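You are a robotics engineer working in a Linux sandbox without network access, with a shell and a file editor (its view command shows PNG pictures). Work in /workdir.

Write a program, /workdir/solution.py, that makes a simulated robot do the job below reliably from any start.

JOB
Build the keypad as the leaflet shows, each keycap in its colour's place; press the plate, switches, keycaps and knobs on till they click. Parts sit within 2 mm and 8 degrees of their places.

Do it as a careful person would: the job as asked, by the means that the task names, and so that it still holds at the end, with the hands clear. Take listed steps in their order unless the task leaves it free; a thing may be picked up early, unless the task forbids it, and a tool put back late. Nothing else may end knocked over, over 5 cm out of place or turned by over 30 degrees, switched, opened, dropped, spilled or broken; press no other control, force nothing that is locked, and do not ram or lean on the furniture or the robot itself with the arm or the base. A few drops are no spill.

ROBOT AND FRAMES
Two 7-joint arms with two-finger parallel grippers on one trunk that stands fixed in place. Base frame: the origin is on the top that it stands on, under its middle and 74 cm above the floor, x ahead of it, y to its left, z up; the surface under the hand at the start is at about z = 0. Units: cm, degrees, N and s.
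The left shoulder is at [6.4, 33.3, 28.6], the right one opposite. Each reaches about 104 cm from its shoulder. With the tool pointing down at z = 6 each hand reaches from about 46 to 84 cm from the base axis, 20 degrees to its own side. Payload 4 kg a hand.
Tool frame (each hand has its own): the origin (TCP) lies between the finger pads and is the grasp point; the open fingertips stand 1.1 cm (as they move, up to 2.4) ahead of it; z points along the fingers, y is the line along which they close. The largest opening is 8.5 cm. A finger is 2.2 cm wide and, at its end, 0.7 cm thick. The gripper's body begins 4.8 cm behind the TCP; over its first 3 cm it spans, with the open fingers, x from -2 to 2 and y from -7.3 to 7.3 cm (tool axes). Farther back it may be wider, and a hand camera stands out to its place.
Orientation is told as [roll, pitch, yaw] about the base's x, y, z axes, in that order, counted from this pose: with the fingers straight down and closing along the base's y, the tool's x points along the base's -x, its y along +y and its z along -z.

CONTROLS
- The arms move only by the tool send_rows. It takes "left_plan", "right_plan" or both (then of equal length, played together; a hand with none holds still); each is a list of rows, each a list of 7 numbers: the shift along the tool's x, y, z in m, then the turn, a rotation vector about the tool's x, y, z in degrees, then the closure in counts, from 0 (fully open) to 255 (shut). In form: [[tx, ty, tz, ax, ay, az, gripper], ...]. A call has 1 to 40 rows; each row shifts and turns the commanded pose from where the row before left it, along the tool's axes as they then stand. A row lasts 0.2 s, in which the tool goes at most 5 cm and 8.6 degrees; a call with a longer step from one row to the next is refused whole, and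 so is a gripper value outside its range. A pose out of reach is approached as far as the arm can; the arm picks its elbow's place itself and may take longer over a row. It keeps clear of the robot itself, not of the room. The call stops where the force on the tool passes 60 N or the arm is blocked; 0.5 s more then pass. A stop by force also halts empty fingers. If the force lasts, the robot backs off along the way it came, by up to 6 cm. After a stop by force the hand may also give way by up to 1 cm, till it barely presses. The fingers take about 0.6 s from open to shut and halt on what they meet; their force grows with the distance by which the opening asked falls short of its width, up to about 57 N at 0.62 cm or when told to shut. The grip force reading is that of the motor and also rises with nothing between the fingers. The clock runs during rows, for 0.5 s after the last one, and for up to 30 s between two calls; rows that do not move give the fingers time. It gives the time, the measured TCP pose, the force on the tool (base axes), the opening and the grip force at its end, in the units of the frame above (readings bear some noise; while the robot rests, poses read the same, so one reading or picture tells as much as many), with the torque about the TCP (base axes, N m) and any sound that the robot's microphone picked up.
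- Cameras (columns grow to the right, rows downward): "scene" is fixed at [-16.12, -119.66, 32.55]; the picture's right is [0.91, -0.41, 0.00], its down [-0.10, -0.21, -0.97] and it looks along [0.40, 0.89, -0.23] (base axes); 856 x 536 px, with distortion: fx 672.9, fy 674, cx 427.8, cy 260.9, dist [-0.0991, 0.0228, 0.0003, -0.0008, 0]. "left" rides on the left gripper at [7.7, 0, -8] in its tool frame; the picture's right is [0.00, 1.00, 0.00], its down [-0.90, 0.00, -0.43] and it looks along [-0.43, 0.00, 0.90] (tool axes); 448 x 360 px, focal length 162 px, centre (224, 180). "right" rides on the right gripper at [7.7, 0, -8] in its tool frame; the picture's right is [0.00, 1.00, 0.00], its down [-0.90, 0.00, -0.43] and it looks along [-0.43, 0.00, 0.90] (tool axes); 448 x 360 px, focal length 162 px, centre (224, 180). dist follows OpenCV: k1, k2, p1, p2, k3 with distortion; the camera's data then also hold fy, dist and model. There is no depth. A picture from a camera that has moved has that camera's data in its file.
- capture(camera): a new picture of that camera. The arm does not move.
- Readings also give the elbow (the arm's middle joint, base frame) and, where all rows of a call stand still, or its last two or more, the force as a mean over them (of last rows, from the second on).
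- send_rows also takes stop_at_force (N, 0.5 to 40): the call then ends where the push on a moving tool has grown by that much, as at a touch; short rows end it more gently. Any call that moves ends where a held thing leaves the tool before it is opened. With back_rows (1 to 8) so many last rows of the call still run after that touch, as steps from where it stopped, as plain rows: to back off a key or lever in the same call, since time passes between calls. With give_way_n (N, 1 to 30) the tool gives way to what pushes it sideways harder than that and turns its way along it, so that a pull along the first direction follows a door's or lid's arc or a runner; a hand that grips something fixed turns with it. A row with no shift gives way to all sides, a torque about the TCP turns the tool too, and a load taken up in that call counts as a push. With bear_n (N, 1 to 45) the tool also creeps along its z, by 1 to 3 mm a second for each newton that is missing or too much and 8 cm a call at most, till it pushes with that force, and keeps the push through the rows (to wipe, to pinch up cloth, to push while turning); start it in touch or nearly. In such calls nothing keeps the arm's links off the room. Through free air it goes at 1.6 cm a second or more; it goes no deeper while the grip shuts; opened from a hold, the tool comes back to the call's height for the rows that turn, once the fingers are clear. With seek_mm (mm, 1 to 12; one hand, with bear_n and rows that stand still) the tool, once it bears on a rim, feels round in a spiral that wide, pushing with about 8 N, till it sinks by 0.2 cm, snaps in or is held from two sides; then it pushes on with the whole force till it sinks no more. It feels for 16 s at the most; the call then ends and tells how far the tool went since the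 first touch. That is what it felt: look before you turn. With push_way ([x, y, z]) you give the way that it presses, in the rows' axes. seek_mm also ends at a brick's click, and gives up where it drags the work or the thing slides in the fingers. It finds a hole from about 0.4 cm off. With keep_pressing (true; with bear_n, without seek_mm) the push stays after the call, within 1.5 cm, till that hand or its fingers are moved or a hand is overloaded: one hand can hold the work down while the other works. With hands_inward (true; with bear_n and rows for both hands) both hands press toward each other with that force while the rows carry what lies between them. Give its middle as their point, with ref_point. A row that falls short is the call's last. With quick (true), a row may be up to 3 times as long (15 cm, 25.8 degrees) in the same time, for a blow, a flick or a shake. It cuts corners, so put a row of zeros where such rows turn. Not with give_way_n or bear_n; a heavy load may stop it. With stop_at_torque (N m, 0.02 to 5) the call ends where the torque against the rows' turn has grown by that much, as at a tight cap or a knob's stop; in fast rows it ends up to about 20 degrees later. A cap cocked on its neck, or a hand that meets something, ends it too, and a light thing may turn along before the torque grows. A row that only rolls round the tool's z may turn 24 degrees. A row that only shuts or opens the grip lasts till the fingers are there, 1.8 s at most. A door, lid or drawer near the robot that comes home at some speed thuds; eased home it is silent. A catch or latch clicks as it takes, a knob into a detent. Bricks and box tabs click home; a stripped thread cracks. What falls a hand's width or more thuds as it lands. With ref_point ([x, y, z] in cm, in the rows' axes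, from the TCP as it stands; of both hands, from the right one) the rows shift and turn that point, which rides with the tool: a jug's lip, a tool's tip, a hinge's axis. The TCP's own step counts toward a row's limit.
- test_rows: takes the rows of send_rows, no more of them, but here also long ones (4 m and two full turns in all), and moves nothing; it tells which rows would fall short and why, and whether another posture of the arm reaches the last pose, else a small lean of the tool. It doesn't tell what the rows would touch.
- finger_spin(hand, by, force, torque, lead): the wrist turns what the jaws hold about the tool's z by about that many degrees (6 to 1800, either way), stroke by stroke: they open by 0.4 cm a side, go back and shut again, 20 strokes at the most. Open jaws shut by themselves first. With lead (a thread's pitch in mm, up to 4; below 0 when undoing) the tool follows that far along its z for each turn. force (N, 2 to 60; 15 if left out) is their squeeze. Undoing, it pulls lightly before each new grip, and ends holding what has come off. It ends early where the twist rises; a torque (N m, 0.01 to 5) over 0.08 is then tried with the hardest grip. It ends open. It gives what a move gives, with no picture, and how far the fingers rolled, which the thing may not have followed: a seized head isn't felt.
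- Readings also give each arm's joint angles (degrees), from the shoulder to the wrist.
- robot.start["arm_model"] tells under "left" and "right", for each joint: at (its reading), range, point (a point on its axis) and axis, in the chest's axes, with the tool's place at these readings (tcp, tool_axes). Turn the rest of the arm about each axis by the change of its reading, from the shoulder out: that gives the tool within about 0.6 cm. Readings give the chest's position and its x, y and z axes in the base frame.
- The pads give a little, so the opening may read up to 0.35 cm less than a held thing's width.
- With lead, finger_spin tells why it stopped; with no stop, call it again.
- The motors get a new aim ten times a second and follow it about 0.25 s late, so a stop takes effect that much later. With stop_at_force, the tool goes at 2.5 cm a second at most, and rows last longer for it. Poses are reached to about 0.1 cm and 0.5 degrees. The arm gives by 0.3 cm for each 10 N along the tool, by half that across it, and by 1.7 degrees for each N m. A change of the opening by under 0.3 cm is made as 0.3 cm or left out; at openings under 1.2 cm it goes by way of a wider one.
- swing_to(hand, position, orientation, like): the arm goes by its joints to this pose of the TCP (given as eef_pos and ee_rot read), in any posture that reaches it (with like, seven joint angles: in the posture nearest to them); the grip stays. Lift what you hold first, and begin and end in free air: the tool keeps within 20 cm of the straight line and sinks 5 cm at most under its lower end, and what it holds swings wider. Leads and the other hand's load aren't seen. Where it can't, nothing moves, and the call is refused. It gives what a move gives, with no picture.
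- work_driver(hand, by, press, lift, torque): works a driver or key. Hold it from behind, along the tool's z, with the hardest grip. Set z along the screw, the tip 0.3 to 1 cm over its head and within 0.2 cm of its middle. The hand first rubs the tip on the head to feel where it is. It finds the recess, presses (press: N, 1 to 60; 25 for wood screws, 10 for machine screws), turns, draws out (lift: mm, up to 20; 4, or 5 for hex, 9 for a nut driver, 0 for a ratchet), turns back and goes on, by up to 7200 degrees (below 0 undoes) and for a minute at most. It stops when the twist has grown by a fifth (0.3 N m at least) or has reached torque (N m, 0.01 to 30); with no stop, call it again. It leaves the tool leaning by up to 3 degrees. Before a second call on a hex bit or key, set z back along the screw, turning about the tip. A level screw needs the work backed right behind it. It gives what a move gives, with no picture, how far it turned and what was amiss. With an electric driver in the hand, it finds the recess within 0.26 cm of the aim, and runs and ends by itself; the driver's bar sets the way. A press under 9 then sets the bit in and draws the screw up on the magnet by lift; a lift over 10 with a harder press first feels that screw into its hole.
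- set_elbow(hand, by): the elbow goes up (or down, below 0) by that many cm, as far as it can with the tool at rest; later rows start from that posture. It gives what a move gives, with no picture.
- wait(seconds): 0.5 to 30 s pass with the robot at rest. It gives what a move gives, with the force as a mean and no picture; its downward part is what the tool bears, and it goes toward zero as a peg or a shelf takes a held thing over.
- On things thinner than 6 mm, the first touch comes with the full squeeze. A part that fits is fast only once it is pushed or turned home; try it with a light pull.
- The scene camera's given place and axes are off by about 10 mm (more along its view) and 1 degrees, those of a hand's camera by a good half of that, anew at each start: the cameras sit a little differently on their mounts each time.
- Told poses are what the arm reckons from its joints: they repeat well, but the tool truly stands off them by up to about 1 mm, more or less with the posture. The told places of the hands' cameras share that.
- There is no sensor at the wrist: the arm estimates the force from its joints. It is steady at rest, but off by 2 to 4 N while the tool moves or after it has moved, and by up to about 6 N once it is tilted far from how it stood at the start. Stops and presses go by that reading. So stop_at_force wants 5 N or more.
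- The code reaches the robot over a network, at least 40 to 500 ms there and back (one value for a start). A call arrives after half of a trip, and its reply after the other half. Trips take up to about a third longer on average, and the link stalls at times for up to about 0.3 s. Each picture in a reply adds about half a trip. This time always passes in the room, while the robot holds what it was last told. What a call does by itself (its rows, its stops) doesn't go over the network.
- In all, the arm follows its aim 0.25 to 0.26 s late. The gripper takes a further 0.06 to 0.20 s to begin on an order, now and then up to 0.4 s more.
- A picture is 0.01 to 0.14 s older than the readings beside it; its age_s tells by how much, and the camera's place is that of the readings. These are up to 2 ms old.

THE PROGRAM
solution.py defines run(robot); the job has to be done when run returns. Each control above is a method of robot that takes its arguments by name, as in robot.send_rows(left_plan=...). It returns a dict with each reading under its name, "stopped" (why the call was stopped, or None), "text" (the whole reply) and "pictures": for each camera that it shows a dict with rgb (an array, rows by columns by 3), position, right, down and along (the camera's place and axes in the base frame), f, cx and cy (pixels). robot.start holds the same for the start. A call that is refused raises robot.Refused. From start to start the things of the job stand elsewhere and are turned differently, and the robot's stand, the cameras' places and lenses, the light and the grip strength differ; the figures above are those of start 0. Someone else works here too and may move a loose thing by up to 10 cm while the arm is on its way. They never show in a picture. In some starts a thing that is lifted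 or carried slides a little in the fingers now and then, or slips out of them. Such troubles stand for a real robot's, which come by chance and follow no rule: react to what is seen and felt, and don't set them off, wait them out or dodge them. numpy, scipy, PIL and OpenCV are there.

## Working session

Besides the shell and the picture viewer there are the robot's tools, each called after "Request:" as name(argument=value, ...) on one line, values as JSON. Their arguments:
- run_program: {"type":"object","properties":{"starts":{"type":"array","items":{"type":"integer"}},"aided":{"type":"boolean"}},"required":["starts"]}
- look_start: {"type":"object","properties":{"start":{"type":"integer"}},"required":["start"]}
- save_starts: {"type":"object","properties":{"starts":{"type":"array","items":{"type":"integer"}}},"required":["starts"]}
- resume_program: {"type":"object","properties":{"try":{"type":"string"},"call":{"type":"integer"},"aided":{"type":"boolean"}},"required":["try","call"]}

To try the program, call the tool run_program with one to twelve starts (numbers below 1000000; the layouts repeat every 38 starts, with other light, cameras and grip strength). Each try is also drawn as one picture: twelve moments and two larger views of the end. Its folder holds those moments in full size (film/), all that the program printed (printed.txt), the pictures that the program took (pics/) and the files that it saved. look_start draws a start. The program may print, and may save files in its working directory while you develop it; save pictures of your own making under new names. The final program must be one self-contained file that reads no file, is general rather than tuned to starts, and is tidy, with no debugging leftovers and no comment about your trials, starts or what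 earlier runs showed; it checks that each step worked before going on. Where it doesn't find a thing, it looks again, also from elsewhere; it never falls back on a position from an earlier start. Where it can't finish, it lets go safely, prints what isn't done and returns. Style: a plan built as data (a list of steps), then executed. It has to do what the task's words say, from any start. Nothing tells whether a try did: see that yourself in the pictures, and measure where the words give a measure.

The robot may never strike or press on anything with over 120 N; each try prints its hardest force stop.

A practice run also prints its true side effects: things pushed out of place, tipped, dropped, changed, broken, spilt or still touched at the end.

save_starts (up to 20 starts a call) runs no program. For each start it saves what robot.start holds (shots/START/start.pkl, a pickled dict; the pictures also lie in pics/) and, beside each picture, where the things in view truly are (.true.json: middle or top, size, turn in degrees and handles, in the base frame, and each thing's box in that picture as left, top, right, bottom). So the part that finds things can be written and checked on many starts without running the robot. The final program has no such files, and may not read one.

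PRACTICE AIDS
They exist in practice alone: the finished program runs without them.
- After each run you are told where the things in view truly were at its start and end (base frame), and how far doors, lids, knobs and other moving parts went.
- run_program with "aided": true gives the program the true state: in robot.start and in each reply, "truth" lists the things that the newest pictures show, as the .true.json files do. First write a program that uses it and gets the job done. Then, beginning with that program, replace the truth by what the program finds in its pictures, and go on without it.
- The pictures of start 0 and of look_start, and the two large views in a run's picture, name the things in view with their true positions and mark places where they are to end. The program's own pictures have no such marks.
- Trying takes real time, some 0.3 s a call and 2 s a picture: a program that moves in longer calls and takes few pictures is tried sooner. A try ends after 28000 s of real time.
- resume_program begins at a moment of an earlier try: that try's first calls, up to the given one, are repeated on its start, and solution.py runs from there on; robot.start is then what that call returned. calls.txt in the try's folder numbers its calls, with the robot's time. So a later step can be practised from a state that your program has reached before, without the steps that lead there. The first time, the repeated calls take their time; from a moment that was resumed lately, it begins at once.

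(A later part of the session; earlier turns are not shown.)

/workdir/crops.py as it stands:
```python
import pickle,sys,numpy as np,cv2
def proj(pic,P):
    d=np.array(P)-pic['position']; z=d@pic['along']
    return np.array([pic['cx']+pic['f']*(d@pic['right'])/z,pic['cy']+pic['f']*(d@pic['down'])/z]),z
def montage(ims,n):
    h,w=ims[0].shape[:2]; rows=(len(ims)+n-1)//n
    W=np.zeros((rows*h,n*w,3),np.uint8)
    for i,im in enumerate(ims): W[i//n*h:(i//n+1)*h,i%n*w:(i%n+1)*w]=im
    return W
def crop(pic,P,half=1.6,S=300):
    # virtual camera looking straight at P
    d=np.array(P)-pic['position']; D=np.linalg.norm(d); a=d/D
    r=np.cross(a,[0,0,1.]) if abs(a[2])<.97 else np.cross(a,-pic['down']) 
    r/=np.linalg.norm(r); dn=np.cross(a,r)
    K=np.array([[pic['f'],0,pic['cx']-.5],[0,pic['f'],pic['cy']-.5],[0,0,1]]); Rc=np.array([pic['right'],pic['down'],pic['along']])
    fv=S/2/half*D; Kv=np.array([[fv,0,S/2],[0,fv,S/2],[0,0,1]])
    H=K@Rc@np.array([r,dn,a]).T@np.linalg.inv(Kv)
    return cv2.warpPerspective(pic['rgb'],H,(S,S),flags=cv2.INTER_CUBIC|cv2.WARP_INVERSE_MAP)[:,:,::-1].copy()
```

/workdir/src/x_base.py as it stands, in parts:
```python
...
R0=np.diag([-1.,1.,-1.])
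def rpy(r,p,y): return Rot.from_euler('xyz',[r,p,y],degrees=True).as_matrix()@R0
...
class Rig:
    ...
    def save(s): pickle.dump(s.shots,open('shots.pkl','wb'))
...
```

View /workdir/tmp/a.png

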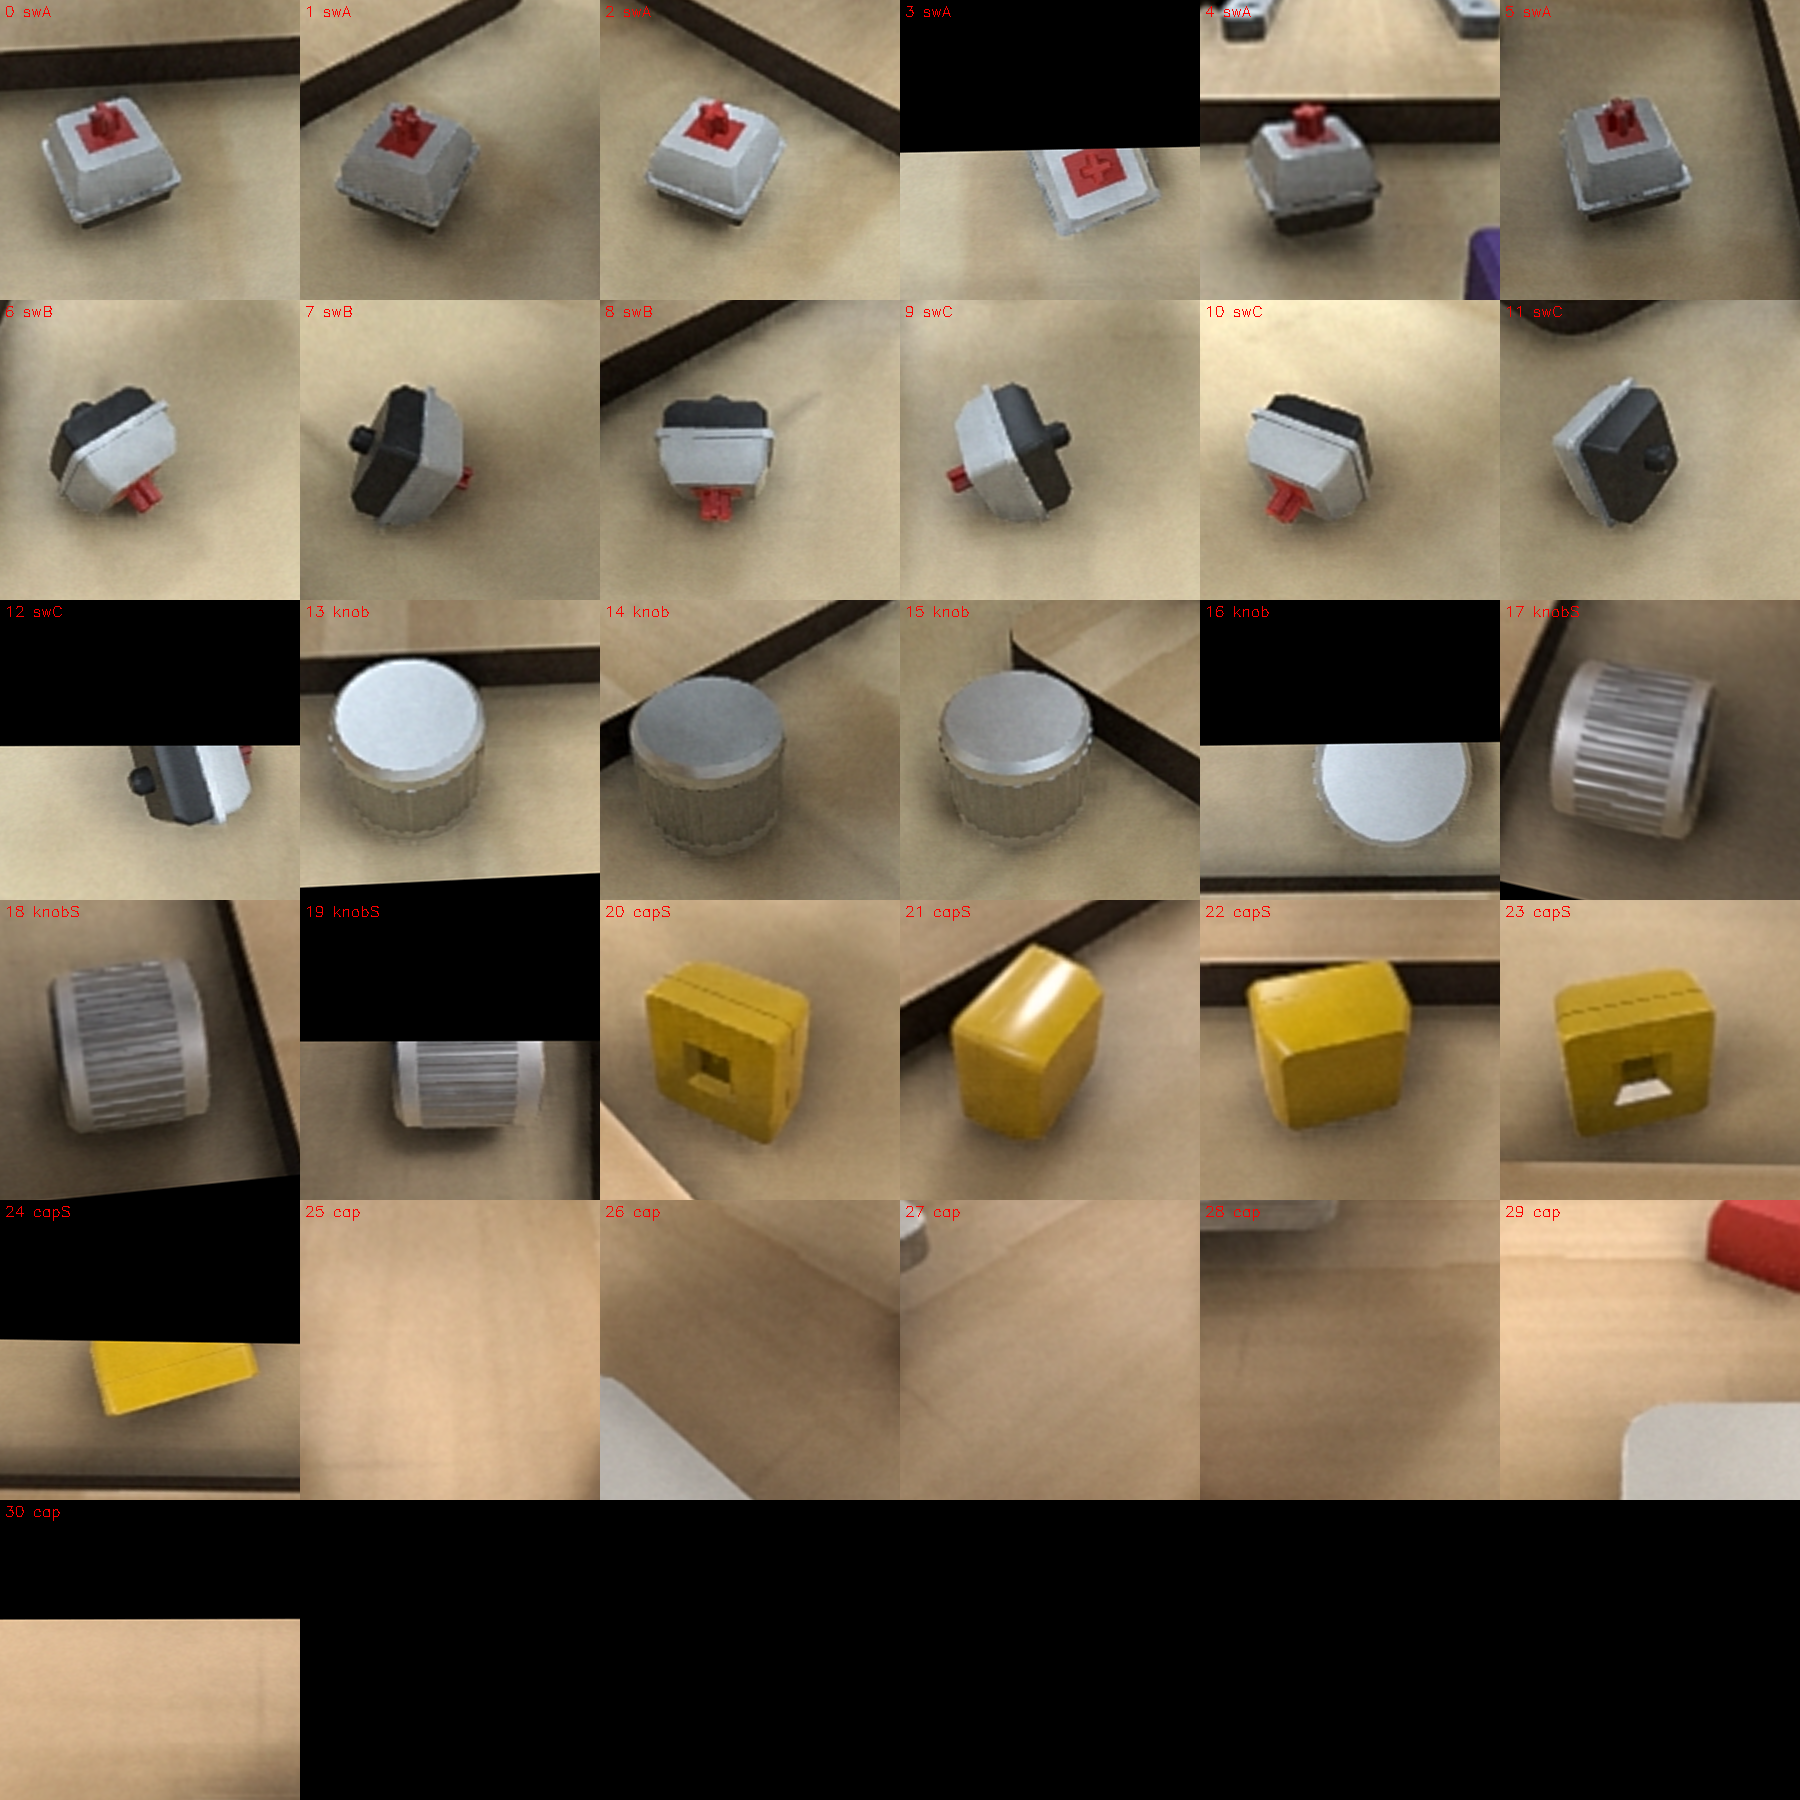

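```bash
cd /workdir; sed -n '3,7p;31,35p;41,45p' runs/005_start0/printed.txt | cut -c1-260; ls runs/005_start0/film; python3 -c "
from PIL import Image
W=Image.new('RGB',(856*2,536*2))
for i,s in enumerate([3,5,33,34]): W.paste(Image.open(f'shots/{s}/pics/000_scene.png'),(i%2*856,i//2*536))
W.save('tmp/a.png')"
```

```text
left t 6.6 goal [30.03 -4.95 24.95] err [-0.02 -0.02 -0.03] [ 0.1 -0.   0.1] q [16.6, 42.3, -75.5, 88.4, 41.4, 81.6, 175.3] F [0.9, -2.1, -1.1] w 8.51 []
left t 13.3 goal [ 22.6  -15.26   4.93] err [0.38 0.02 0.34] [-0.21 -0.92  0.22] q [16.0, 70.8, -64.5, 131.2, 147.7, 43.9, 89.5] F [0.9, -2.7, -0.3] w 8.51 []
STOPPED stopped in row 1 (left hand): the arm was blocked (upper arm on something outside); the commanded pose is now the measured one
left t 14.2 goal [ 22.98 -15.24  14.  ] err [ 0.01  0.   -8.73] [ 0.1  -0.07  0.17] q [16.1, 70.8, -64.5, 131.2, 147.5, 44.0, 89.5] F [0.8, -1.9, 0.1] w 8.51 []
left t 20.4 goal [ 17.75 -13.25   4.93] err [-0.03  0.08  0.06] [ 0.03  0.17 -0.24] q [24.6, 55.2, -35.4, 112.7, 134.1, -23.5, 132.1] F [0.1, -1.3, -0.9] w 8.51 []
left t 107.3 goal [ 12.5  -19.44   2.67] err [-0.02  0.03 -0.03] [-0.2   0.09 -0.04] q [49.5, 54.3, -48.4, 112.2, 91.6, 31.6, 110.2] F [-0.5, 0.1, 0.5] w 8.51 []
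left t 108.7 goal [ 12.48 -19.41  14.  ] err [-0.09  0.    0.02] [-0.1  -0.09  0.04] q [41.8, 45.0, -62.7, 107.6, 66.8, 41.7, 132.0] F [1.4, -1.8, 0.0] w 8.51 []
STOPPED stopped in row 3 (left hand): the arm was blocked (upper arm on something outside); the commanded pose is now the measured one
left t 114.1 goal [ 32.2  -16.16   4.93] err [0.17 0.05 1.9 ] [-0.   -0.64  0.04] q [6.4, 67.7, -64.1, 118.9, 132.6, 25.0, 111.1] F [-0.5, -3.5, -2.0] w 8.51 []
left t 115.5 goal [ 32.37 -16.11  14.  ] err [-0.02  0.03  0.01] [-0.   -0.07 -0.03] q [7.3, 51.4, -60.5, 117.7, 118.2, 12.5, 114.0] F [0.6, -2.8, -2.7] w 8.51 []
left t 138.6 goal [30 -5 25] err [-0.05 -0.01  0.07] [-0.4 -0.1  0.1] q [91.1, 26.8, 50.5, 91.4, 158.3, -71.8, 53.0] F [0.2, -1.1, 0.5] w 8.51 []
right t 139.4 goal [ 24.97 -64.98  25.  ] err [ 0.   -0.01  0.  ] [0. 0. 0.] q [-34.6, 13.0, 30.7, 104.4, -7.4, 64.8, -52.1] F [0.9, -0.2, 0.8] w 8.51 []
STOPPED stopped in row 3 (right hand): the force on the tool passed its limit at 60 N (the readings are from after the stop); the commanded pose is now the measured one
right t 144.4 goal [ 29.99 -76.8    4.77] err [ 0.15 -1.48  3.6 ] [-6.91 -0.84 -0.29] q [-88.4, 42.7, -5.1, 110.7, -70.1, 39.3, -31.5] F [0.0, 0.4, 4.3] w 8.58 []
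right t 145.6 goal [ 30.14 -78.28  14.  ] err [ 0.12  0.02 -0.17] [ 1.08 -0.1   0.31] q [-85.9, 36.1, -1.5, 108.4, -62.5, 45.7, -43.5] F [-0.5, 0.9, -0.9] w 8.51 []
00_0s.png
01_19s.png
02_35s.png
03_61s.png
04_82s.png
05_106s.png
06_120s.png
07_143s.png
08_170s.png
09_206s.png
10_232s.png
11_272s.png
```

View /workdir/tmp/a.png

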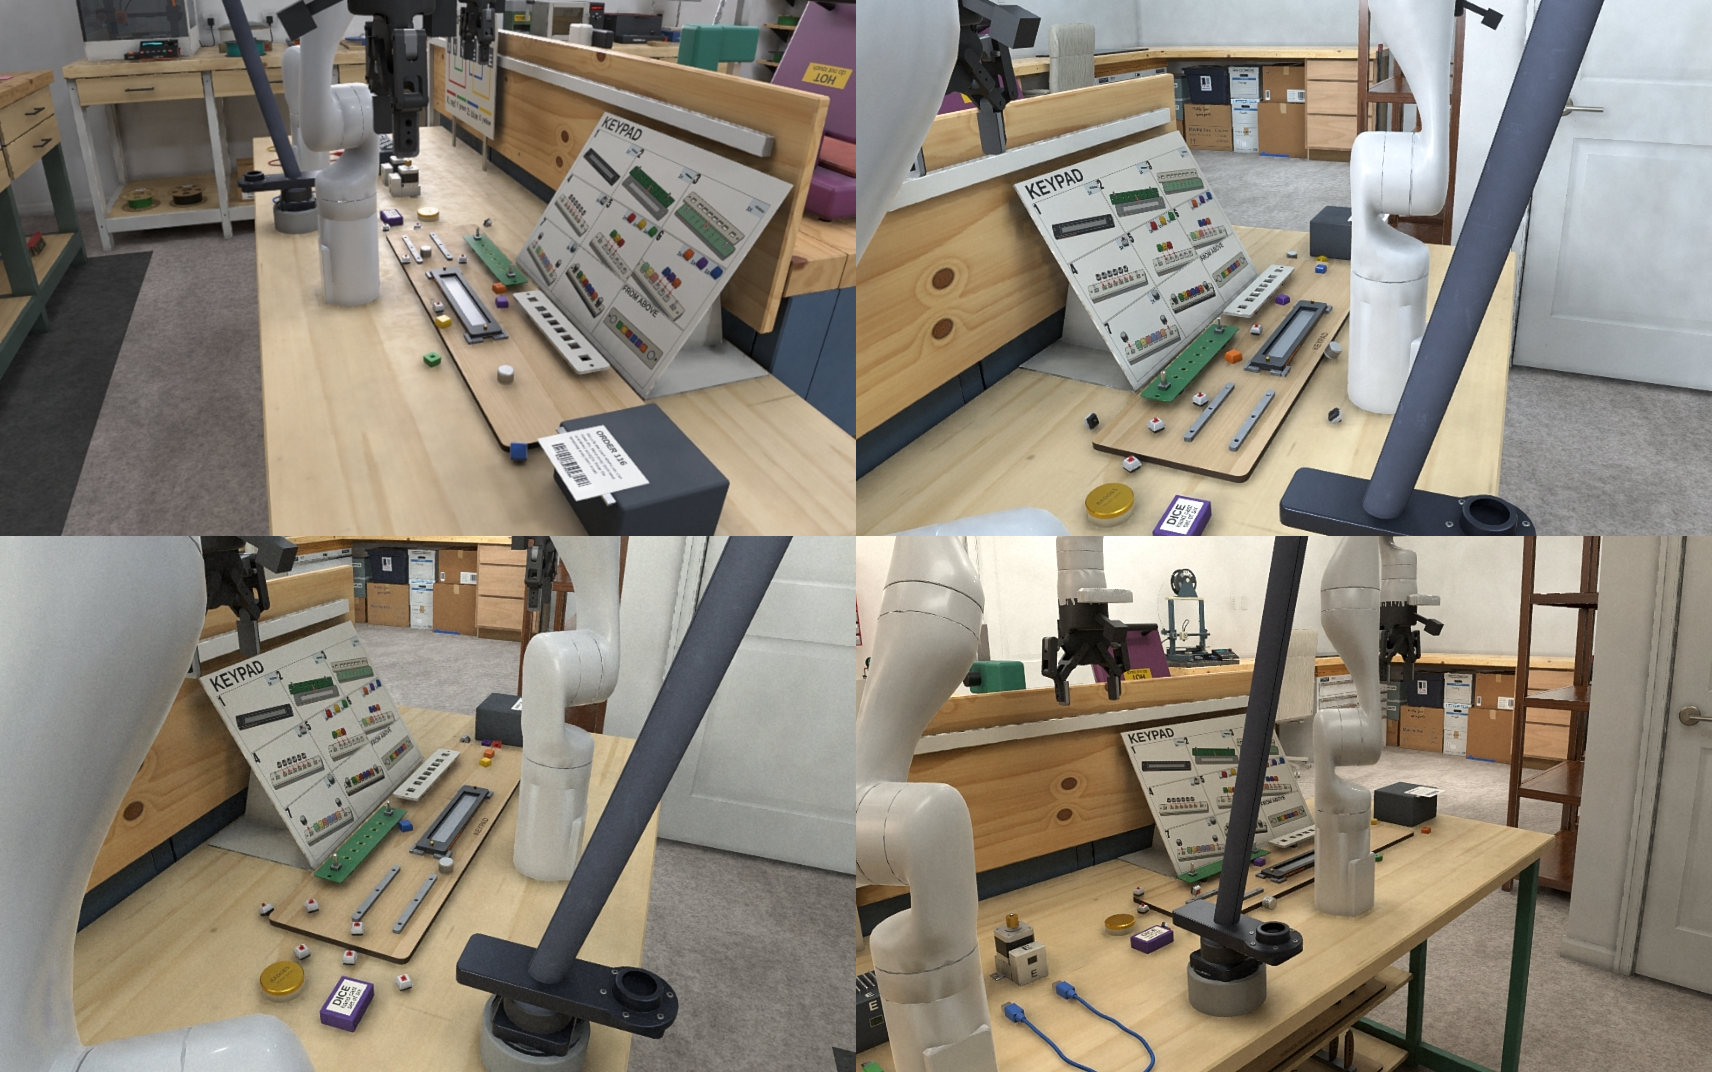

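```bash
cd /workdir
cat > t1.py <<'E'
import sys; sys.path.insert(0,'src')
from x_base import *
np.set_printoptions(precision=3,suppress=True,linewidth=200)
def mount(d,pic,h):
    p=np.array(d[h+'_eef_pos']);R=rpy(*d[h+'_ee_rot'])
    C=np.array([pic['right'],pic['down'],pic['along']]).T
    return R.T@(pic['position']-p), Rot.from_matrix(R.T@C).as_euler('zxy',degrees=True)
for s in list(range(8))+[38]:
    d=pickle.load(open(f'shots/{s}/start.pkl','rb'))
    for h in('left','right'): print(s,h,*mount(d,d['pictures'][h],h),d['pictures'][h]['f'],d['pictures'][h]['cx'],d['pictures'][h]['cy'],d['pictures'][h]['rgb'].shape,d['pictures'][h].get('dist'))
S=pickle.load(open('runs/005_start0/shots.pkl','rb'))
for s in S[:6]+S[20:26]: print(s['cam'],*mount(s['last'],s['pictures'][s['cam']],s['cam']))
E
python3 t1.py
```

```text
0 left [ 7.63 -0.02 -7.91] [ 90.085   0.064 -25.479] 161.7 224.0 180.0 (360, 448, 3) None
0 right [ 7.726 -0.01  -8.063] [ 90.072   0.067 -25.476] 161.7 224.0 180.0 (360, 448, 3) None
1 left [ 7.75  0.01 -7.9 ] [ 90.046   0.02  -25.473] 161.7 224.0 180.0 (360, 448, 3) None
1 right [ 7.67  0.01 -8.05] [ 90.032  -0.008 -25.486] 161.7 224.0 180.0 (360, 448, 3) None
2 left [ 7.62  -0.019 -7.92 ] [ 89.86   -0.084 -25.417] 161.7 224.0 180.0 (360, 448, 3) None
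2 right [ 7.74   0.006 -8.05 ] [ 89.963  -0.148 -25.473] 161.7 224.0 180.0 (360, 448, 3) None
3 left [ 7.74 -0.03 -7.96] [ 90.074  -0.062 -25.476] 161.7 224.0 180.0 (360, 448, 3) None
3 right [ 7.68  0.   -8.04] [ 90.003  -0.009 -25.507] 161.7 224.0 180.0 (360, 448, 3) None
4 left [ 7.666 -0.08  -7.913] [ 90.118   0.058 -25.45 ] 161.7 224.0 180.0 (360, 448, 3) None
4 right [ 7.69  0.05 -8.05] [ 90.04    0.102 -25.481] 161.7 224.0 180.0 (360, 448, 3) None
5 left [ 7.626  0.006 -7.933] [ 89.972   0.011 -25.473] 161.7 224.0 180.0 (360, 448, 3) None
5 right [ 7.74  -0.034 -8.01 ] [ 89.948  -0.011 -25.558] 161.7 224.0 180.0 (360, 448, 3) None
6 left [ 7.69 -0.06 -7.93] [ 90.145  -0.057 -25.615] 161.7 224.0 180.0 (360, 448, 3) None
6 right [ 7.72  -0.037 -8.02 ] [ 90.084  -0.116 -25.612] 161.7 224.0 180.0 (360, 448, 3) None
7 left [ 7.55  0.   -7.46] [ 90.041   0.033 -25.479] 161.7 224.0 180.0 (360, 448, 3) None
7 right [ 7.65   0.013 -8.05 ] [ 90.024   0.098 -25.468] 161.7 224.0 180.0 (360, 448, 3) None
38 left [ 7.66  0.06 -7.92] [ 89.96    0.045 -25.473] 161.7 224.0 180.0 (360, 448, 3) None
38 right [ 7.67 -0.02 -8.06] [ 90.014   0.073 -25.443] 161.7 224.0 180.0 (360, 448, 3) None
left [ 7.757  0.054 -7.869] [ 90.01   -0.065 -25.454]
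left [ 7.759  0.094 -7.942] [ 90.038   0.039 -25.332]
left [ 7.722 -0.008 -7.839] [ 90.033   0.036 -25.545]
left [ 7.67   0.086 -7.898] [ 90.011   0.081 -25.529]
left [ 7.71   0.067 -7.894] [ 89.996   0.065 -25.452]
left [ 7.694 -0.05  -7.891] [ 89.95    0.034 -25.448]
right [ 7.605 -0.02  -8.037] [ 90.044   0.084 -25.484]
right [ 7.649 -0.022 -8.052] [ 90.069   0.045 -25.485]
right [ 7.667  0.033 -8.051] [ 90.133   0.221 -25.513]
right [ 7.6    0.    -8.009] [ 90.045   0.012 -25.447]
right [ 7.677 -0.02  -8.071] [ 90.135   0.006 -25.461]
right [ 7.673 -0.007 -8.073] [ 90.056   0.031 -25.465]
```

```bash
cd /workdir; cat > t2.py <<'E'
import sys,re; sys.path.insert(0,'src')
from x_base import *
np.set_printoptions(precision=1,suppress=True,linewidth=200)
d=pickle.load(open('shots/0/start.pkl','rb'))
class K:
    def __init__(s,h):
        m=d['arm_model'][h]; s.at=np.radians(m['at']); s.P=np.array(m['point'])+d['chest position']; s.A=np.array(m['axis']); s.A/=np.linalg.norm(s.A,axis=1)[:,None]
        s.t=np.array(m['tcp'])+d['chest position']; s.R=np.array(m['tool_axes']).T; s.rng=np.radians(m['range'])
    def fk(s,q):
        R=np.eye(3);t=np.zeros(3);P=[];A=[]
        Rs=Rot.from_rotvec(s.A*(q-s.at)[:,None]).as_matrix()
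        for i in range(7):
            P.append(R@s.P[i]+t);A.append(R@s.A[i]); t=t+R@(s.P[i]-Rs[i]@s.P[i]); R=R@Rs[i]
        return R@s.t+t,R@s.R,np.array(P),np.array(A)
    def track(s,q,p1,R1,n=40,W=np.ones(7)):
        p0,R0_,_,_=s.fk(q); w=Rot.from_matrix(R1@R0_.T).as_rotvec()
        for k in range(1,n+1):
            pt=p0+(p1-p0)*k/n; Rt=Rot.from_rotvec(w*k/n).as_matrix()@R0_
            for it in range(2):
                p,R,P,A=s.fk(q); J=np.vstack([np.cross(A,p-P).T/100,A.T])
                e=np.r_[(pt-p)/100,Rot.from_matrix(Rt@R.T).as_rotvec()]
                q=q+W*(J.T@np.linalg.solve((J*W)@J.T+1e-6*np.eye(6),e))
        return q
if __name__=='__main__':
  k=K('right')
  ways=[[((36,-53,33),rpy(0,0,0))],[((33,-55,20),rpy(0,0,0)),((30,-55,16),rpy(0,20,0))],[((30,-55,16),rpy(0,0,0)),((30,-60,16),rpy(0,0,90))],[((31.3,-55.6,8),rpy(0,0,90))],[((21.5,-53,8),rpy(0,0,90))],[((21.5,-48,8),rpy(20,0,0)@R0@rpy(0,0,90))],[((21.5,-40,8),rpy(25,0,0)@R0@rpy(0,0,90))],[((31.3,-32,8),rpy(0,0,90))],[((26.3,-18.1,6),rpy(0,0,90))]]
  qs=[eval(m) for m in re.findall(r' q (\[.*?\])',open('runs/004_start0/printed.txt').read())]
  q=k.at
  for w,qm in zip(ways,qs):
    for p,R in w: q=k.track(q,np.array(p,float),R)
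    print(np.degrees(q),np.array(qm),np.degrees(q)-qm)
    q=np.radians(qm); pp,RR,_,_=k.fk(q); print('    fk err',(pp-p).round(2).tolist())
E
python3 t2.py; python3 - <<'E'
import pickle,glob
S=pickle.load(open('/workdir/runs/005_start0/shots.pkl','rb'))
seen={}
for s in S:
    for t in s['truth']:
        if t['name'] not in ('key switch','square keycap','encoder knob'): seen[t['name']]={k:v for k,v in t.items() if k!='box'}
for v in seen.values(): print(v)
E
```

```text
[   2.3    7.8   42.1   95.6   -5.4   78.6 -139.4] [   2.5    7.6   42.2   95.8   -5.3   78.4 -139.5] [-0.2  0.2 -0.1 -0.2 -0.1  0.2  0.1]
    fk err [-0.01, 0.05, 0.01]
[  -2.7   29.6   42.7  108.8   -6.5   63.6 -132.4] [  -2.4   29.9   42.8  108.7   -6.3   63.8 -132.6] [-0.3 -0.3 -0.1  0.1 -0.2 -0.2  0.2]
    fk err [-0.06, -0.01, -0.01]
[-33.   18.6  19.8 115.5  -8.5  47.2 -32.3] [-33.1  18.8  20.3 115.4  -9.4  47.4 -31.1] [ 0.1 -0.2 -0.5  0.1  0.9 -0.2 -1.2]
    fk err [0.02, -0.04, -0.03]
[-29.5  26.4  16.4 125.  -14.4  30.3 -33.2] [-29.5  26.4  16.5 125.1 -14.6  30.2 -32.9] [-0.   0.  -0.1 -0.1  0.2  0.1 -0.3]
    fk err [-0.02, -0.01, -0.0]
[-39.8  19.5  15.8 139.9 -14.1  21.9 -22.1] [-39.9  19.2  15.8 140.1 -14.6  21.8 -21.6] [ 0.1  0.3  0.  -0.2  0.5  0.1 -0.5]
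    fk err [0.05, 0.06, 0.09]
[-51.5  26.1   9.7 132.9 -21.3  41.2 -10.5] [-51.9  26.1   8.5 132.7 -20.2  41.  -12.6] [ 0.4 -0.   1.2  0.2 -1.1  0.2  2.1]
    fk err [0.07, 0.01, -0.02]
[-50.   25.2   3.3 141.2 -27.1  37.3 -11.6] [-50.   25.3   3.7 141.3 -27.3  37.3 -11.1] [-0.  -0.1 -0.4 -0.1  0.2 -0.  -0.5]
    fk err [-0.08, -0.05, -0.03]
[ 14.7  19.5  15.9 139.9 -14.2  21.9 -76.5] [ 15.1  19.7  16.2 140.1 -14.7  21.5 -76.1] [-0.4 -0.2 -0.3 -0.2  0.5  0.4 -0.4]
    fk err [-0.04, 0.02, -0.11]
[  48.    23.5   15.4  141.4  -21.3   17.  -103.4] [  48.2   23.5   15.8  141.2  -21.7   17.3 -103. ] [-0.2  0.  -0.4  0.2  0.4 -0.3 -0.4]
    fk err [0.07, 0.03, 0.05]
{'name': 'keypad circuit board', 'centre': [31.3, -30.4, 3.5], 'size': [21.4, 4.4, 2.6], 'yaw': -90.0, 'tilt': 0, 'foot_top_z': [2.2, 4.8]}
{'name': 'switch plate', 'centre': [31.3, -55.6, 2.5], 'size': [21.6, 4.6, 0.5], 'yaw': -90.0, 'tilt': 0, 'foot_top_z': [2.2, 2.7]}
{'name': 'badge tin', 'centre': [27.0, -3.0, 0.9], 'size': [4.7, 4.7, 1.7], 'yaw': -100.0, 'tilt': 0, 'foot_top_z': [0.0, 1.7]}
{'name': 'dice pack', 'centre': [19.0, -3.0, 0.9], 'size': [5.4, 3.7, 1.8], 'yaw': -86.0, 'tilt': 0, 'foot_top_z': [0.0, 1.8]}
{'name': 'keypad case', 'centre': [21.7, -43.0, 1.9], 'size': [21.6, 4.6, 1.8], 'yaw': -90.0, 'tilt': 0, 'foot_top_z': [1.0, 2.8]}
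{'name': 'label feeder', 'centre': [24.6, -85.5, 3.8], 'size': [12.0, 11.8, 7.5], 'yaw': -90.0, 'tilt': 0, 'foot_top_z': [0.0, 7.5]}
{'name': 'address label', 'centre': [19.8, -85.5, 7.5], 'size': [8.0, 7.0, 0.0], 'yaw': -90.0, 'tilt': 0, 'foot_top_z': [7.5, 7.6]}
{'name': 'keypad leaflet', 'centre': [45.8, -43.7, 13.3], 'size': [42.0, 19.3, 26.5], 'yaw': -89.0, 'tilt': 0, 'foot_top_z': [0.0, 26.5]}
```

```bash
cd /workdir
cat > t3.py <<'E'
import pickle,numpy as np,cv2
np.set_printoptions(precision=1,suppress=True)
def cam(s): return pickle.load(open(f'shots/{s}/start.pkl','rb'))['pictures']['scene']
def ray(s,u,v):
    c=cam(s);K=np.array([[c['f'],0,c['cx']],[0,c['fy'],c['cy']],[0,0,1]])
    x,y=cv2.undistortPoints(np.array([[[u,v]]],float),K,c['dist'])[0,0]
    d=x*c['right']+y*c['down']+c['along']; return c['position'],d/np.linalg.norm(d)
def tri(*o):
    A=np.zeros((3,3));b=np.zeros(3)
    for s,u,v in o:
        p,d=ray(s,u,v);M=np.eye(3)-np.outer(d,d);A+=M;b+=M@p
    return np.linalg.solve(A,b)
def onp(s,u,v,ax,val):
    p,d=ray(s,u,v); return p+d*(val-p[ax])/d[ax]
print('leaf TL',tri((3,604,113),(5,1014-856,183),(0,551,136)))
print('leaf TR',tri((3,793,184),(5,1178-856,131),(0,761,159)))
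print('leaf BR',onp(3,647,397,2,0),onp(0,640,391,2,0))
print('board top right',tri((3,823,97),(5,1170-856,74),(0,806,77)))
print('rail end',tri((3,770,137),(5,1170-856,108),(0,775,125)))
print('post plate front',tri((5,1283-856,472),(0,262,222),(3,318,178)))
print('post low',tri((5,1385-856,510),(0,226,228),(3,291,176)))
print('post hi',onp(5,1570-856,0,1,0),onp(0,153,0,1,0),onp(3,235,0,1,0))
print('post plate', onp(0,157,228,1,0),onp(0,262,222,1,0),onp(0,196,288,1,0))
print('sign',tri((0,437,182),(3,494,139)),tri((0,373,52),(3,444,37)))
print('table edge',onp(3,268,500,2,0),onp(3,255,145,2,0),onp(5,1510-856,255,2,0))
E
python3 t3.py
```

```text
leaf TL [ 53.1 -24.   25.9]
leaf TR [ 52.8 -67.5  25.5]
leaf BR [ 39.2 -69.8   0. ] [ 36.1 -64.6   0. ]
board top right [ 54.6 -69.4  35.3]
rail end [ 53.1 -65.8  29.8]
post plate front [ 6.7  1.6 11.1]
post low [ 0.   2.6 10.8]
post hi [-9.  0. 46.] [-10.    0.   49.1] [-6.1  0.  45.4]
post plate [-12.1   0.   12.1] [ 5.8  0.  11.7] [-6.5  0.   0.9]
sign [47.9 12.2 14.6] [27.  -9.9 39.8]
table edge [ -7.7 -74.3   0. ] [-5.6 80.5  0. ] [ -8.3 -85.8   0. ]
```

```bash
cd /workdir; cat > src/00_head.py <<'E'
"""Builds the keypad of the leaflet with two arms and their hand cameras.

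Lengths are in cm, angles in degrees, poses are 4 x 4 matrices in the base frame.
"""
import itertools
from dataclasses import dataclass, field

import cv2
import numpy as np
from scipy import ndimage
from scipy.spatial.transform import Rotation


class Trouble(Exception):
    """A step can't be done the way it was begun."""


E
cat > src/10_geom.py <<'E'
# ---------------------------------------------------------------- geometry

X, Y, Z = np.eye(3)
DOWN = np.diag([-1.0, 1.0, -1.0])       # the tool's axes with the fingers straight down


def unit(v):
    v = np.asarray(v, float)
    return v / np.linalg.norm(v, axis=-1, keepdims=True)


def spin(vector):
    """The rotation matrix of a rotation vector in radians."""
    return cv2.Rodrigues(np.asarray(vector, float).reshape(3, 1))[0]


def turn(axis, degrees):
    return spin(unit(axis) * np.radians(degrees))


def rotvec(R):
    return Rotation.from_matrix(R).as_rotvec()


def angle(a, b):
    return np.degrees(np.arccos(np.clip(unit(a) @ unit(b), -1, 1)))


def pose(position=(0, 0, 0), R=np.eye(3)):
    T = np.eye(4)
    T[:3, :3], T[:3, 3] = R, position
    return T


def inverse(T):
    return pose(-T[:3, :3].T @ T[:3, 3], T[:3, :3].T)


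def apply(T, points):
    return np.asarray(points, float) @ T[:3, :3].T + T[:3, 3]


def shifted(T, by):
    return pose(T[:3, 3] + by, T[:3, :3])


def nudged(T, step):
    """T shifted by step[:3] and turned about its origin by step[3:] (radians), in the outer frame."""
    return pose(T[:3, 3] + step[:3], spin(step[3:]) @ T[:3, :3])


def difference(A, B):
    """The step that nudges B into A."""
    return np.r_[A[:3, 3] - B[:3, 3], rotvec(A[:3, :3] @ B[:3, :3].T)]


def apart(A, B):
    """Distance and angle between two poses."""
    step = difference(A, B)
    return np.linalg.norm(step[:3]), np.degrees(np.linalg.norm(step[3:]))


def heading(v):
    return np.degrees(np.arctan2(v[1], v[0]))


@dataclass
class Box:
    """An obstacle: a box about the origin of its pose, with upright edges rounded by a radius."""
    name: str
    pose: np.ndarray
    half: np.ndarray
    radius: float = 0.0

    def distance(self, points):
        d = np.abs((points - self.pose[:3, 3]) @ self.pose[:3, :3]) - self.half
        flat = d[:, :2] + self.radius
        side = np.linalg.norm(np.maximum(flat, 0), axis=1) + np.minimum(flat.max(1), 0) - self.radius
        d = np.c_[side, d[:, 2]]
        return np.linalg.norm(np.maximum(d, 0), axis=1) + np.minimum(d.max(1), 0)


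def box(name, frame, low, high, radius=0.0):
    """The box between two corners that are given in a frame."""
    low, high = np.array(low, float), np.array(high, float)
    return Box(name, frame @ pose((low + high) / 2), (high - low) / 2, radius)


def rod(name, a, b, radius):
    along = unit(b - a)
    side = unit(np.cross(along, X if abs(along[0]) < 0.9 else Y))
    frame = pose(a, np.c_[side, np.cross(along, side), along])
    return box(name, frame, (-radius, -radius, -radius / 2),
               (radius, radius, np.linalg.norm(b - a) + radius / 2), radius)


def skin(low, high, spacing):
    """Points on the faces of a box."""
    ticks = [np.linspace(a, b, int(np.ceil((b - a) / spacing)) + 1) for a, b in zip(low, high)]
    points = np.stack(np.meshgrid(*ticks), -1).reshape(-1, 3)
    return points[(np.isclose(points, low) | np.isclose(points, high)).any(1)]


def clearance(points, boxes, pad=0.0, far=3.0):
    """The least gap between points (balls of radius pad) and boxes, up to far."""
    middle = points.mean(0)
    reach = np.linalg.norm(points - middle, axis=1).max() + np.max(pad)
    gap = far
    for b in boxes:
        if np.linalg.norm(b.pose[:3, 3] - middle) < reach + np.linalg.norm(b.half) + gap:
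            gap = min(gap, (b.distance(points) - pad).min())
    return gap


E
cat > src/20_arm.py <<'E'
# ---------------------------------------------------------------- the arms

def tip_reach(opening):
    """How far the fingertips stand ahead of the TCP: the fingers swing on 5.7 cm links."""
    return 2.45 - 5.715 + np.sqrt(5.715 ** 2 - (opening / 2 - 0.485) ** 2)


def closure(opening):
    """The gripper's counts for an opening."""
    return int(np.clip(round(255 * (0.715 - np.arcsin((opening / 2 - 0.485) / 5.715)) / 0.8), 0, 255))


def mirrored(points):
    return np.vstack([points, points * (1, -1, 1)])


def finger_points(opening):
    """Points on both finger pads, in the tool frame."""
    tip, inner = tip_reach(opening), opening / 2
    return mirrored(skin((-1.1, inner, tip - 3.2), (1.1, inner + 0.75, tip), 0.4))


def palm_points(opening):
    """Points on the gripper behind the pads and on the hand's camera, in the tool frame."""
    tip, inner = tip_reach(opening), opening / 2
    links = np.vstack([skin((-1.4, inner, tip - 4.6), (1.4, inner + 1.9, tip - 3.0), 0.8),
                       skin((-2.0, inner, tip - 7.2), (2.0, inner + 3.1, tip - 4.6), 1.1),
                       skin((-2.0, 0.0, -9.0), (2.0, min(7.3, inner + 5.2), -4.8), 1.4)])
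    return np.vstack([mirrored(links), skin((-3.8, -4.2, -14.2), (3.8, 4.2, -8.0), 1.9),
                      skin((6.6, -1.4, -10.6), (9.8, 1.4, -7.5), 0.8)])


class Chain:
    """The kinematics of one arm; joint angles are in radians."""

    MARGIN = np.radians([8, 8, 8, 2.0, 20, 8, 10])

    def __init__(self, model, chest):
        self.at = np.radians(model["at"])
        self.low, self.high = np.radians(model["range"]).T
        self.points = np.array(model["point"]) + chest
        self.axes = unit(model["axis"])
        self.tool = pose(np.array(model["tcp"]) + chest,
                         Rotation.from_matrix(np.array(model["tool_axes"]).T).as_matrix())
        self.shoulder = np.r_[self.points[0, :2], self.points[1, 2]]
        self.upper = np.linalg.norm(self.points[3] - self.points[1])
        self.fore = np.linalg.norm(self.points[5] - self.points[3])
        self.hand = np.linalg.norm(self.tool[:3, 3] - self.points[5])
        _, _, axes = self.forward(np.zeros(7))
        self.sense = np.sign(axes.sum(1))       # each joint's way round, with the arm upright

    def forward(self, q):
        """The tool's pose, and a point and the direction of each joint's axis."""
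        R, t = np.eye(3), np.zeros(3)
        points, axes = np.empty((7, 3)), np.empty((7, 3))
        for i, (point, axis) in enumerate(zip(self.points, self.axes)):
            points[i], axes[i] = R @ point + t, R @ axis
            R = R @ spin(axis * (q[i] - self.at[i]))
            t = points[i] - R @ point
        return pose(t, R) @ self.tool, points, axes

    def step(self, q, T, free=np.ones(7)):
        """The smallest change of the free joints toward a pose, and the error before it."""
        now, points, axes = self.forward(q)
        J = np.vstack([np.cross(axes, now[:3, 3] - points).T / 100, axes.T]) * free
        error = difference(T, now) * (0.01, 0.01, 0.01, 1, 1, 1)
        return q + J.T @ np.linalg.solve(J @ J.T + 1e-6 * np.eye(6), error), np.linalg.norm(error)

    def comfortable(self, q):
        """Clear of the joints' ends, and of a straight elbow or wrist."""
        inside = np.all(q > self.low + self.MARGIN) and np.all(q < self.high - self.MARGIN)
        return inside and q[3] > np.radians(16) and q[5] > np.radians(11)

    def solve(self, T, swivel=0.0):
        """The elbow-up posture for a pose, with the upper arm rolled by swivel, or None."""
        reach = T[:3, 3] - self.hand * T[:3, 2] - self.shoulder
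        span = np.linalg.norm(reach)
        bend = (span ** 2 - self.upper ** 2 - self.fore ** 2) / (2 * self.upper * self.fore)
        if not np.cos(self.high[3]) < bend < 0.98:
            return None
        bend, roll = np.arccos(bend), np.radians(swivel)
        out, side = self.fore * np.sin(bend) * np.array([np.cos(roll), np.sin(roll)])
        level = np.linalg.norm(reach[:2])
        if abs(side) >= level:
            return None
        pan = np.arctan2(reach[1], reach[0]) - np.arcsin(side / level)
        lift = (np.arctan2(np.sqrt(level ** 2 - side ** 2), reach[2])
                - np.arctan2(out, self.upper + self.fore * np.cos(bend)))
        W = (spin(Z * pan) @ spin(Y * lift) @ spin(Z * roll) @ spin(Y * bend)).T @ T[:3, :3] @ turn(Z, 180)
        q = self.sense * [pan, lift, roll, bend, np.arctan2(W[1, 2], W[0, 2]),
                          np.arccos(np.clip(W[2, 2], -1, 1)), np.arctan2(W[2, 1], -W[2, 0])]
        for _ in range(8):
            q, error = self.step(q, T, np.array([1, 1, 0, 1, 1, 1, 1]))
            if error < 2e-4:
                return q if self.comfortable(q) else None
        return None

    def follow(self, q, poses):
        """The postures in which the arm runs through poses, or None where it can't."""
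        postures = []
        for T in poses:
            for _ in range(3):
                q, error = self.step(q, T)
            if error > 1e-3 or np.any(q < self.low + 0.01) or np.any(q > self.high - 0.01):
                return None
            postures.append(q)
        return postures

    def links(self, q):
        """The shoulder, elbow, wrist and flange."""
        _, points, _ = self.forward(q)
        return self.shoulder, points[3], points[5], points[6]


def between(A, B, step, degrees=7.5):
    """Poses on the straight way from A (left out) to B."""
    distance, turned = apart(A, B)
    count = max(1, int(np.ceil(max(distance / step, turned / degrees))))
    return [nudged(A, difference(B, A) * (i + 1) / count) for i in range(count)]


class Hand:
    """One arm with its gripper and camera."""

    LINK = 5.0          # the radius of the arm's links

    def __init__(self, robot, name):
        self.robot, self.name = robot, name
        self.chain = Chain(robot.start["arm_model"][name], np.array(robot.start["chest position"]))
        self.read(robot.start)
        self.aim = self.pose            # the commanded pose
        self.counts = 0
        self.load = np.empty((0, 3))    # points on what it holds, in the tool frame
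        self.mount = np.eye(4)          # the camera's true pose in the frame of its told one

    def read(self, reply):
        def get(key):
            return np.array(reply[f"{self.name}_{key}"], float)
        self.pose = pose(get("eef_pos"), Rotation.from_euler("xyz", get("ee_rot"), True).as_matrix() @ DOWN)
        self.q = np.radians(get("joint angles"))
        self.force, self.opening = get("wrist_force"), float(get("width"))
        self.reply = reply

    def body(self):
        """The arm as obstacles for the other one."""
        joints = self.chain.links(self.q)
        return [rod(self.name, a, b, self.LINK) for a, b in zip(joints, joints[1:])] + [
            box(self.name, self.pose, (-4.5, -7.3, -15), (10, 7.3, 2.5))]

    def gap(self, T, q, boxes, opening=None):
        """The least gap between the arm, with its load, and boxes."""
        opening = self.opening if opening is None else opening
        _, elbow, wrist, flange = joints = self.chain.links(q)
        arm = np.vstack([np.linspace(joints[0], elbow, 9)[3:], np.linspace(elbow, wrist, 10),
                         np.linspace(wrist, flange, 7)])
        hand = apply(T, np.vstack([finger_points(opening), palm_points(opening), self.load]))
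        return min(clearance(hand, boxes), clearance(arm, boxes, self.LINK))

    def send(self, poses, **options):
        """Runs one row for each pose; tells why it stopped, if it did."""
        for first in range(0, len(poses), 40):
            rows = []
            for T in poses[first:first + 40]:
                move = inverse(self.aim) @ T
                rows.append([*map(float, np.r_[move[:3, 3] / 100, np.degrees(rotvec(move[:3, :3]))]), self.counts])
                self.aim = T
            self.read(self.robot.send_rows(**{f"{self.name}_plan": rows}, **options))
            if self.reply["stopped"]:
                self.aim = self.pose
                return self.reply["stopped"]
        return None

    def line(self, T, step=2.0, **options):
        return self.send(between(self.aim, T, step) + [T], **options)

    def grip(self, opening):
        self.counts = closure(opening)
        self.send([self.aim])

    def route(self, goal, q_goal, boxes, margin=0.5):
        """Poses that take the tool up, across by the joints and down to goal, clear of boxes; or None."""
        for height in (0.0, 7.0, 11.0, 15.0, 20.0, 26.0):
            tops = [shifted(T, Z * max(0.0, height - T[2, 3])) for T in (self.aim, goal)]
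            rise, descent = between(self.aim, tops[0], 2.0), between(goal, tops[1], 2.0)
            up, down = self.chain.follow(self.q, rise), self.chain.follow(q_goal, descent)
            if up is None or down is None:
                continue
            count = int(np.abs(down[-1] - up[-1]).max() / np.radians(2.5)) + 1
            across = list(np.linspace(up[-1], down[-1], count + 1)[1:-1])
            way = rise + [self.chain.forward(q)[0] for q in across] + descent[::-1] + [goal]
            postures = up + across + down[::-1] + [q_goal]
            ends = min(self.gap(self.aim, self.q, boxes), self.gap(goal, q_goal, boxes))
            needs = [min(margin, ends - 0.1)] * len(way)
            if apart(*tops)[0] > 3 or apart(*tops)[1] > 15:
                needs[len(rise):len(rise) + len(across)] = [margin + 0.7] * len(across)
            if all(self.gap(T, q, boxes) >= need for T, q, need in zip(way, postures, needs)):
                return self.rows_along(way, corners=(len(rise) - 1, len(rise) + len(across)))
        return None

    def rows_along(self, way, corners):
        """Thins a dense way out to rows, with a pause at each corner so that the arm doesn't cut it."""
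        rows, last = [], self.aim
        for i, T in enumerate(way):
            if i + 1 < len(way) and i not in corners:
                distance, turned = apart(last, way[i + 1])
                if distance < 3.5 and turned < 7.5:
                    continue
            if max(apart(last, T)) > 1e-3:
                rows += between(last, T, 3.5) + [T] * (i in corners)
                last = T
        return rows + [way[-1]]

    def travel(self, goal, q_goal, boxes):
        way = self.route(goal, q_goal, boxes)
        if way is None:
            raise Trouble(f"the {self.name} hand finds no free way")
        stopped = self.send(way)
        if stopped:
            raise Trouble(stopped)


E
cat > t4.py <<'E'
import pickle,time
exec(open('src/00_head.py').read()+open('src/10_geom.py').read()+open('src/20_arm.py').read())
np.set_printoptions(precision=1,suppress=True,linewidth=200)
class R: start=pickle.load(open('shots/0/start.pkl','rb'))
for n in('left','right'):
    h=Hand(R,n); print(h.chain.sense,h.chain.upper,h.chain.fore,h.chain.hand)
    for sw in (0,20,-40):
        t=time.time();q=h.chain.solve(h.pose,sw);print(None if q is None else np.degrees(q),np.degrees(h.q),time.time()-t)
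    t=time.time(); print(h.gap(h.pose,h.q,[box('t',np.eye(4),(-10,-100,-5),(60,100,0))]*20),time.time()-t,len(finger_points(2)),len(palm_points(2)))
print([closure(w) for w in (8.5,6,4,2,1,0)],[tip_reach(w) for w in (8.5,6,4,2,1,0)])
E
python3 t4.py
```

```text
[-1.  1.  1.  1.  1.  1.  1.] 42.07570795601662 31.439208005291736 30.950008077543373
[ 51.1  26.6   0.   73.7   0.   79.7 128.9] [ 52.9  26.5   3.1  73.9  -1.4  79.7 130.1] 0.0009179115295410156
[ 63.1  27.   20.   74.3  -9.1  80.3 136.4] [ 52.9  26.5   3.1  73.9  -1.4  79.7 130.1] 0.0006275177001953125
[ 28.6  31.9 -40.   72.7  20.   82.4 113.1] [ 52.9  26.5   3.1  73.9  -1.4  79.7 130.1] 0.0005762577056884766
3.0 0.004408836364746094 308 664
[ 1.  1. -1.  1. -1.  1. -1.] 42.08603806489749 31.447487975989436 30.950027463638868
[ -28.    17.1    0.    80.    -0.    82.8 -152. ] [   0.2   19.2   40.7   81.1  -12.5   84.2 -139.8] 0.0006608963012695312
[ -42.    18.5  -20.    79.5    6.2   83.1 -157.8] [   0.2   19.2   40.7   81.1  -12.5   84.2 -139.8] 0.0005741119384765625
[  -0.3   19.1   40.    81.1  -12.3   84.1 -140. ] [   0.2   19.2   40.7   81.1  -12.5   84.2 -139.8] 0.0005733966827392578
3.0 0.004120826721191406 308 664
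[0, 83, 142, 199, 227, 255] [np.float64(1.034534858563192), np.float64(1.8668612607902801), np.float64(2.245535364191033), np.float64(2.426748413273377), np.float64(2.4499803149267283), np.float64(2.429383197502606)]
```

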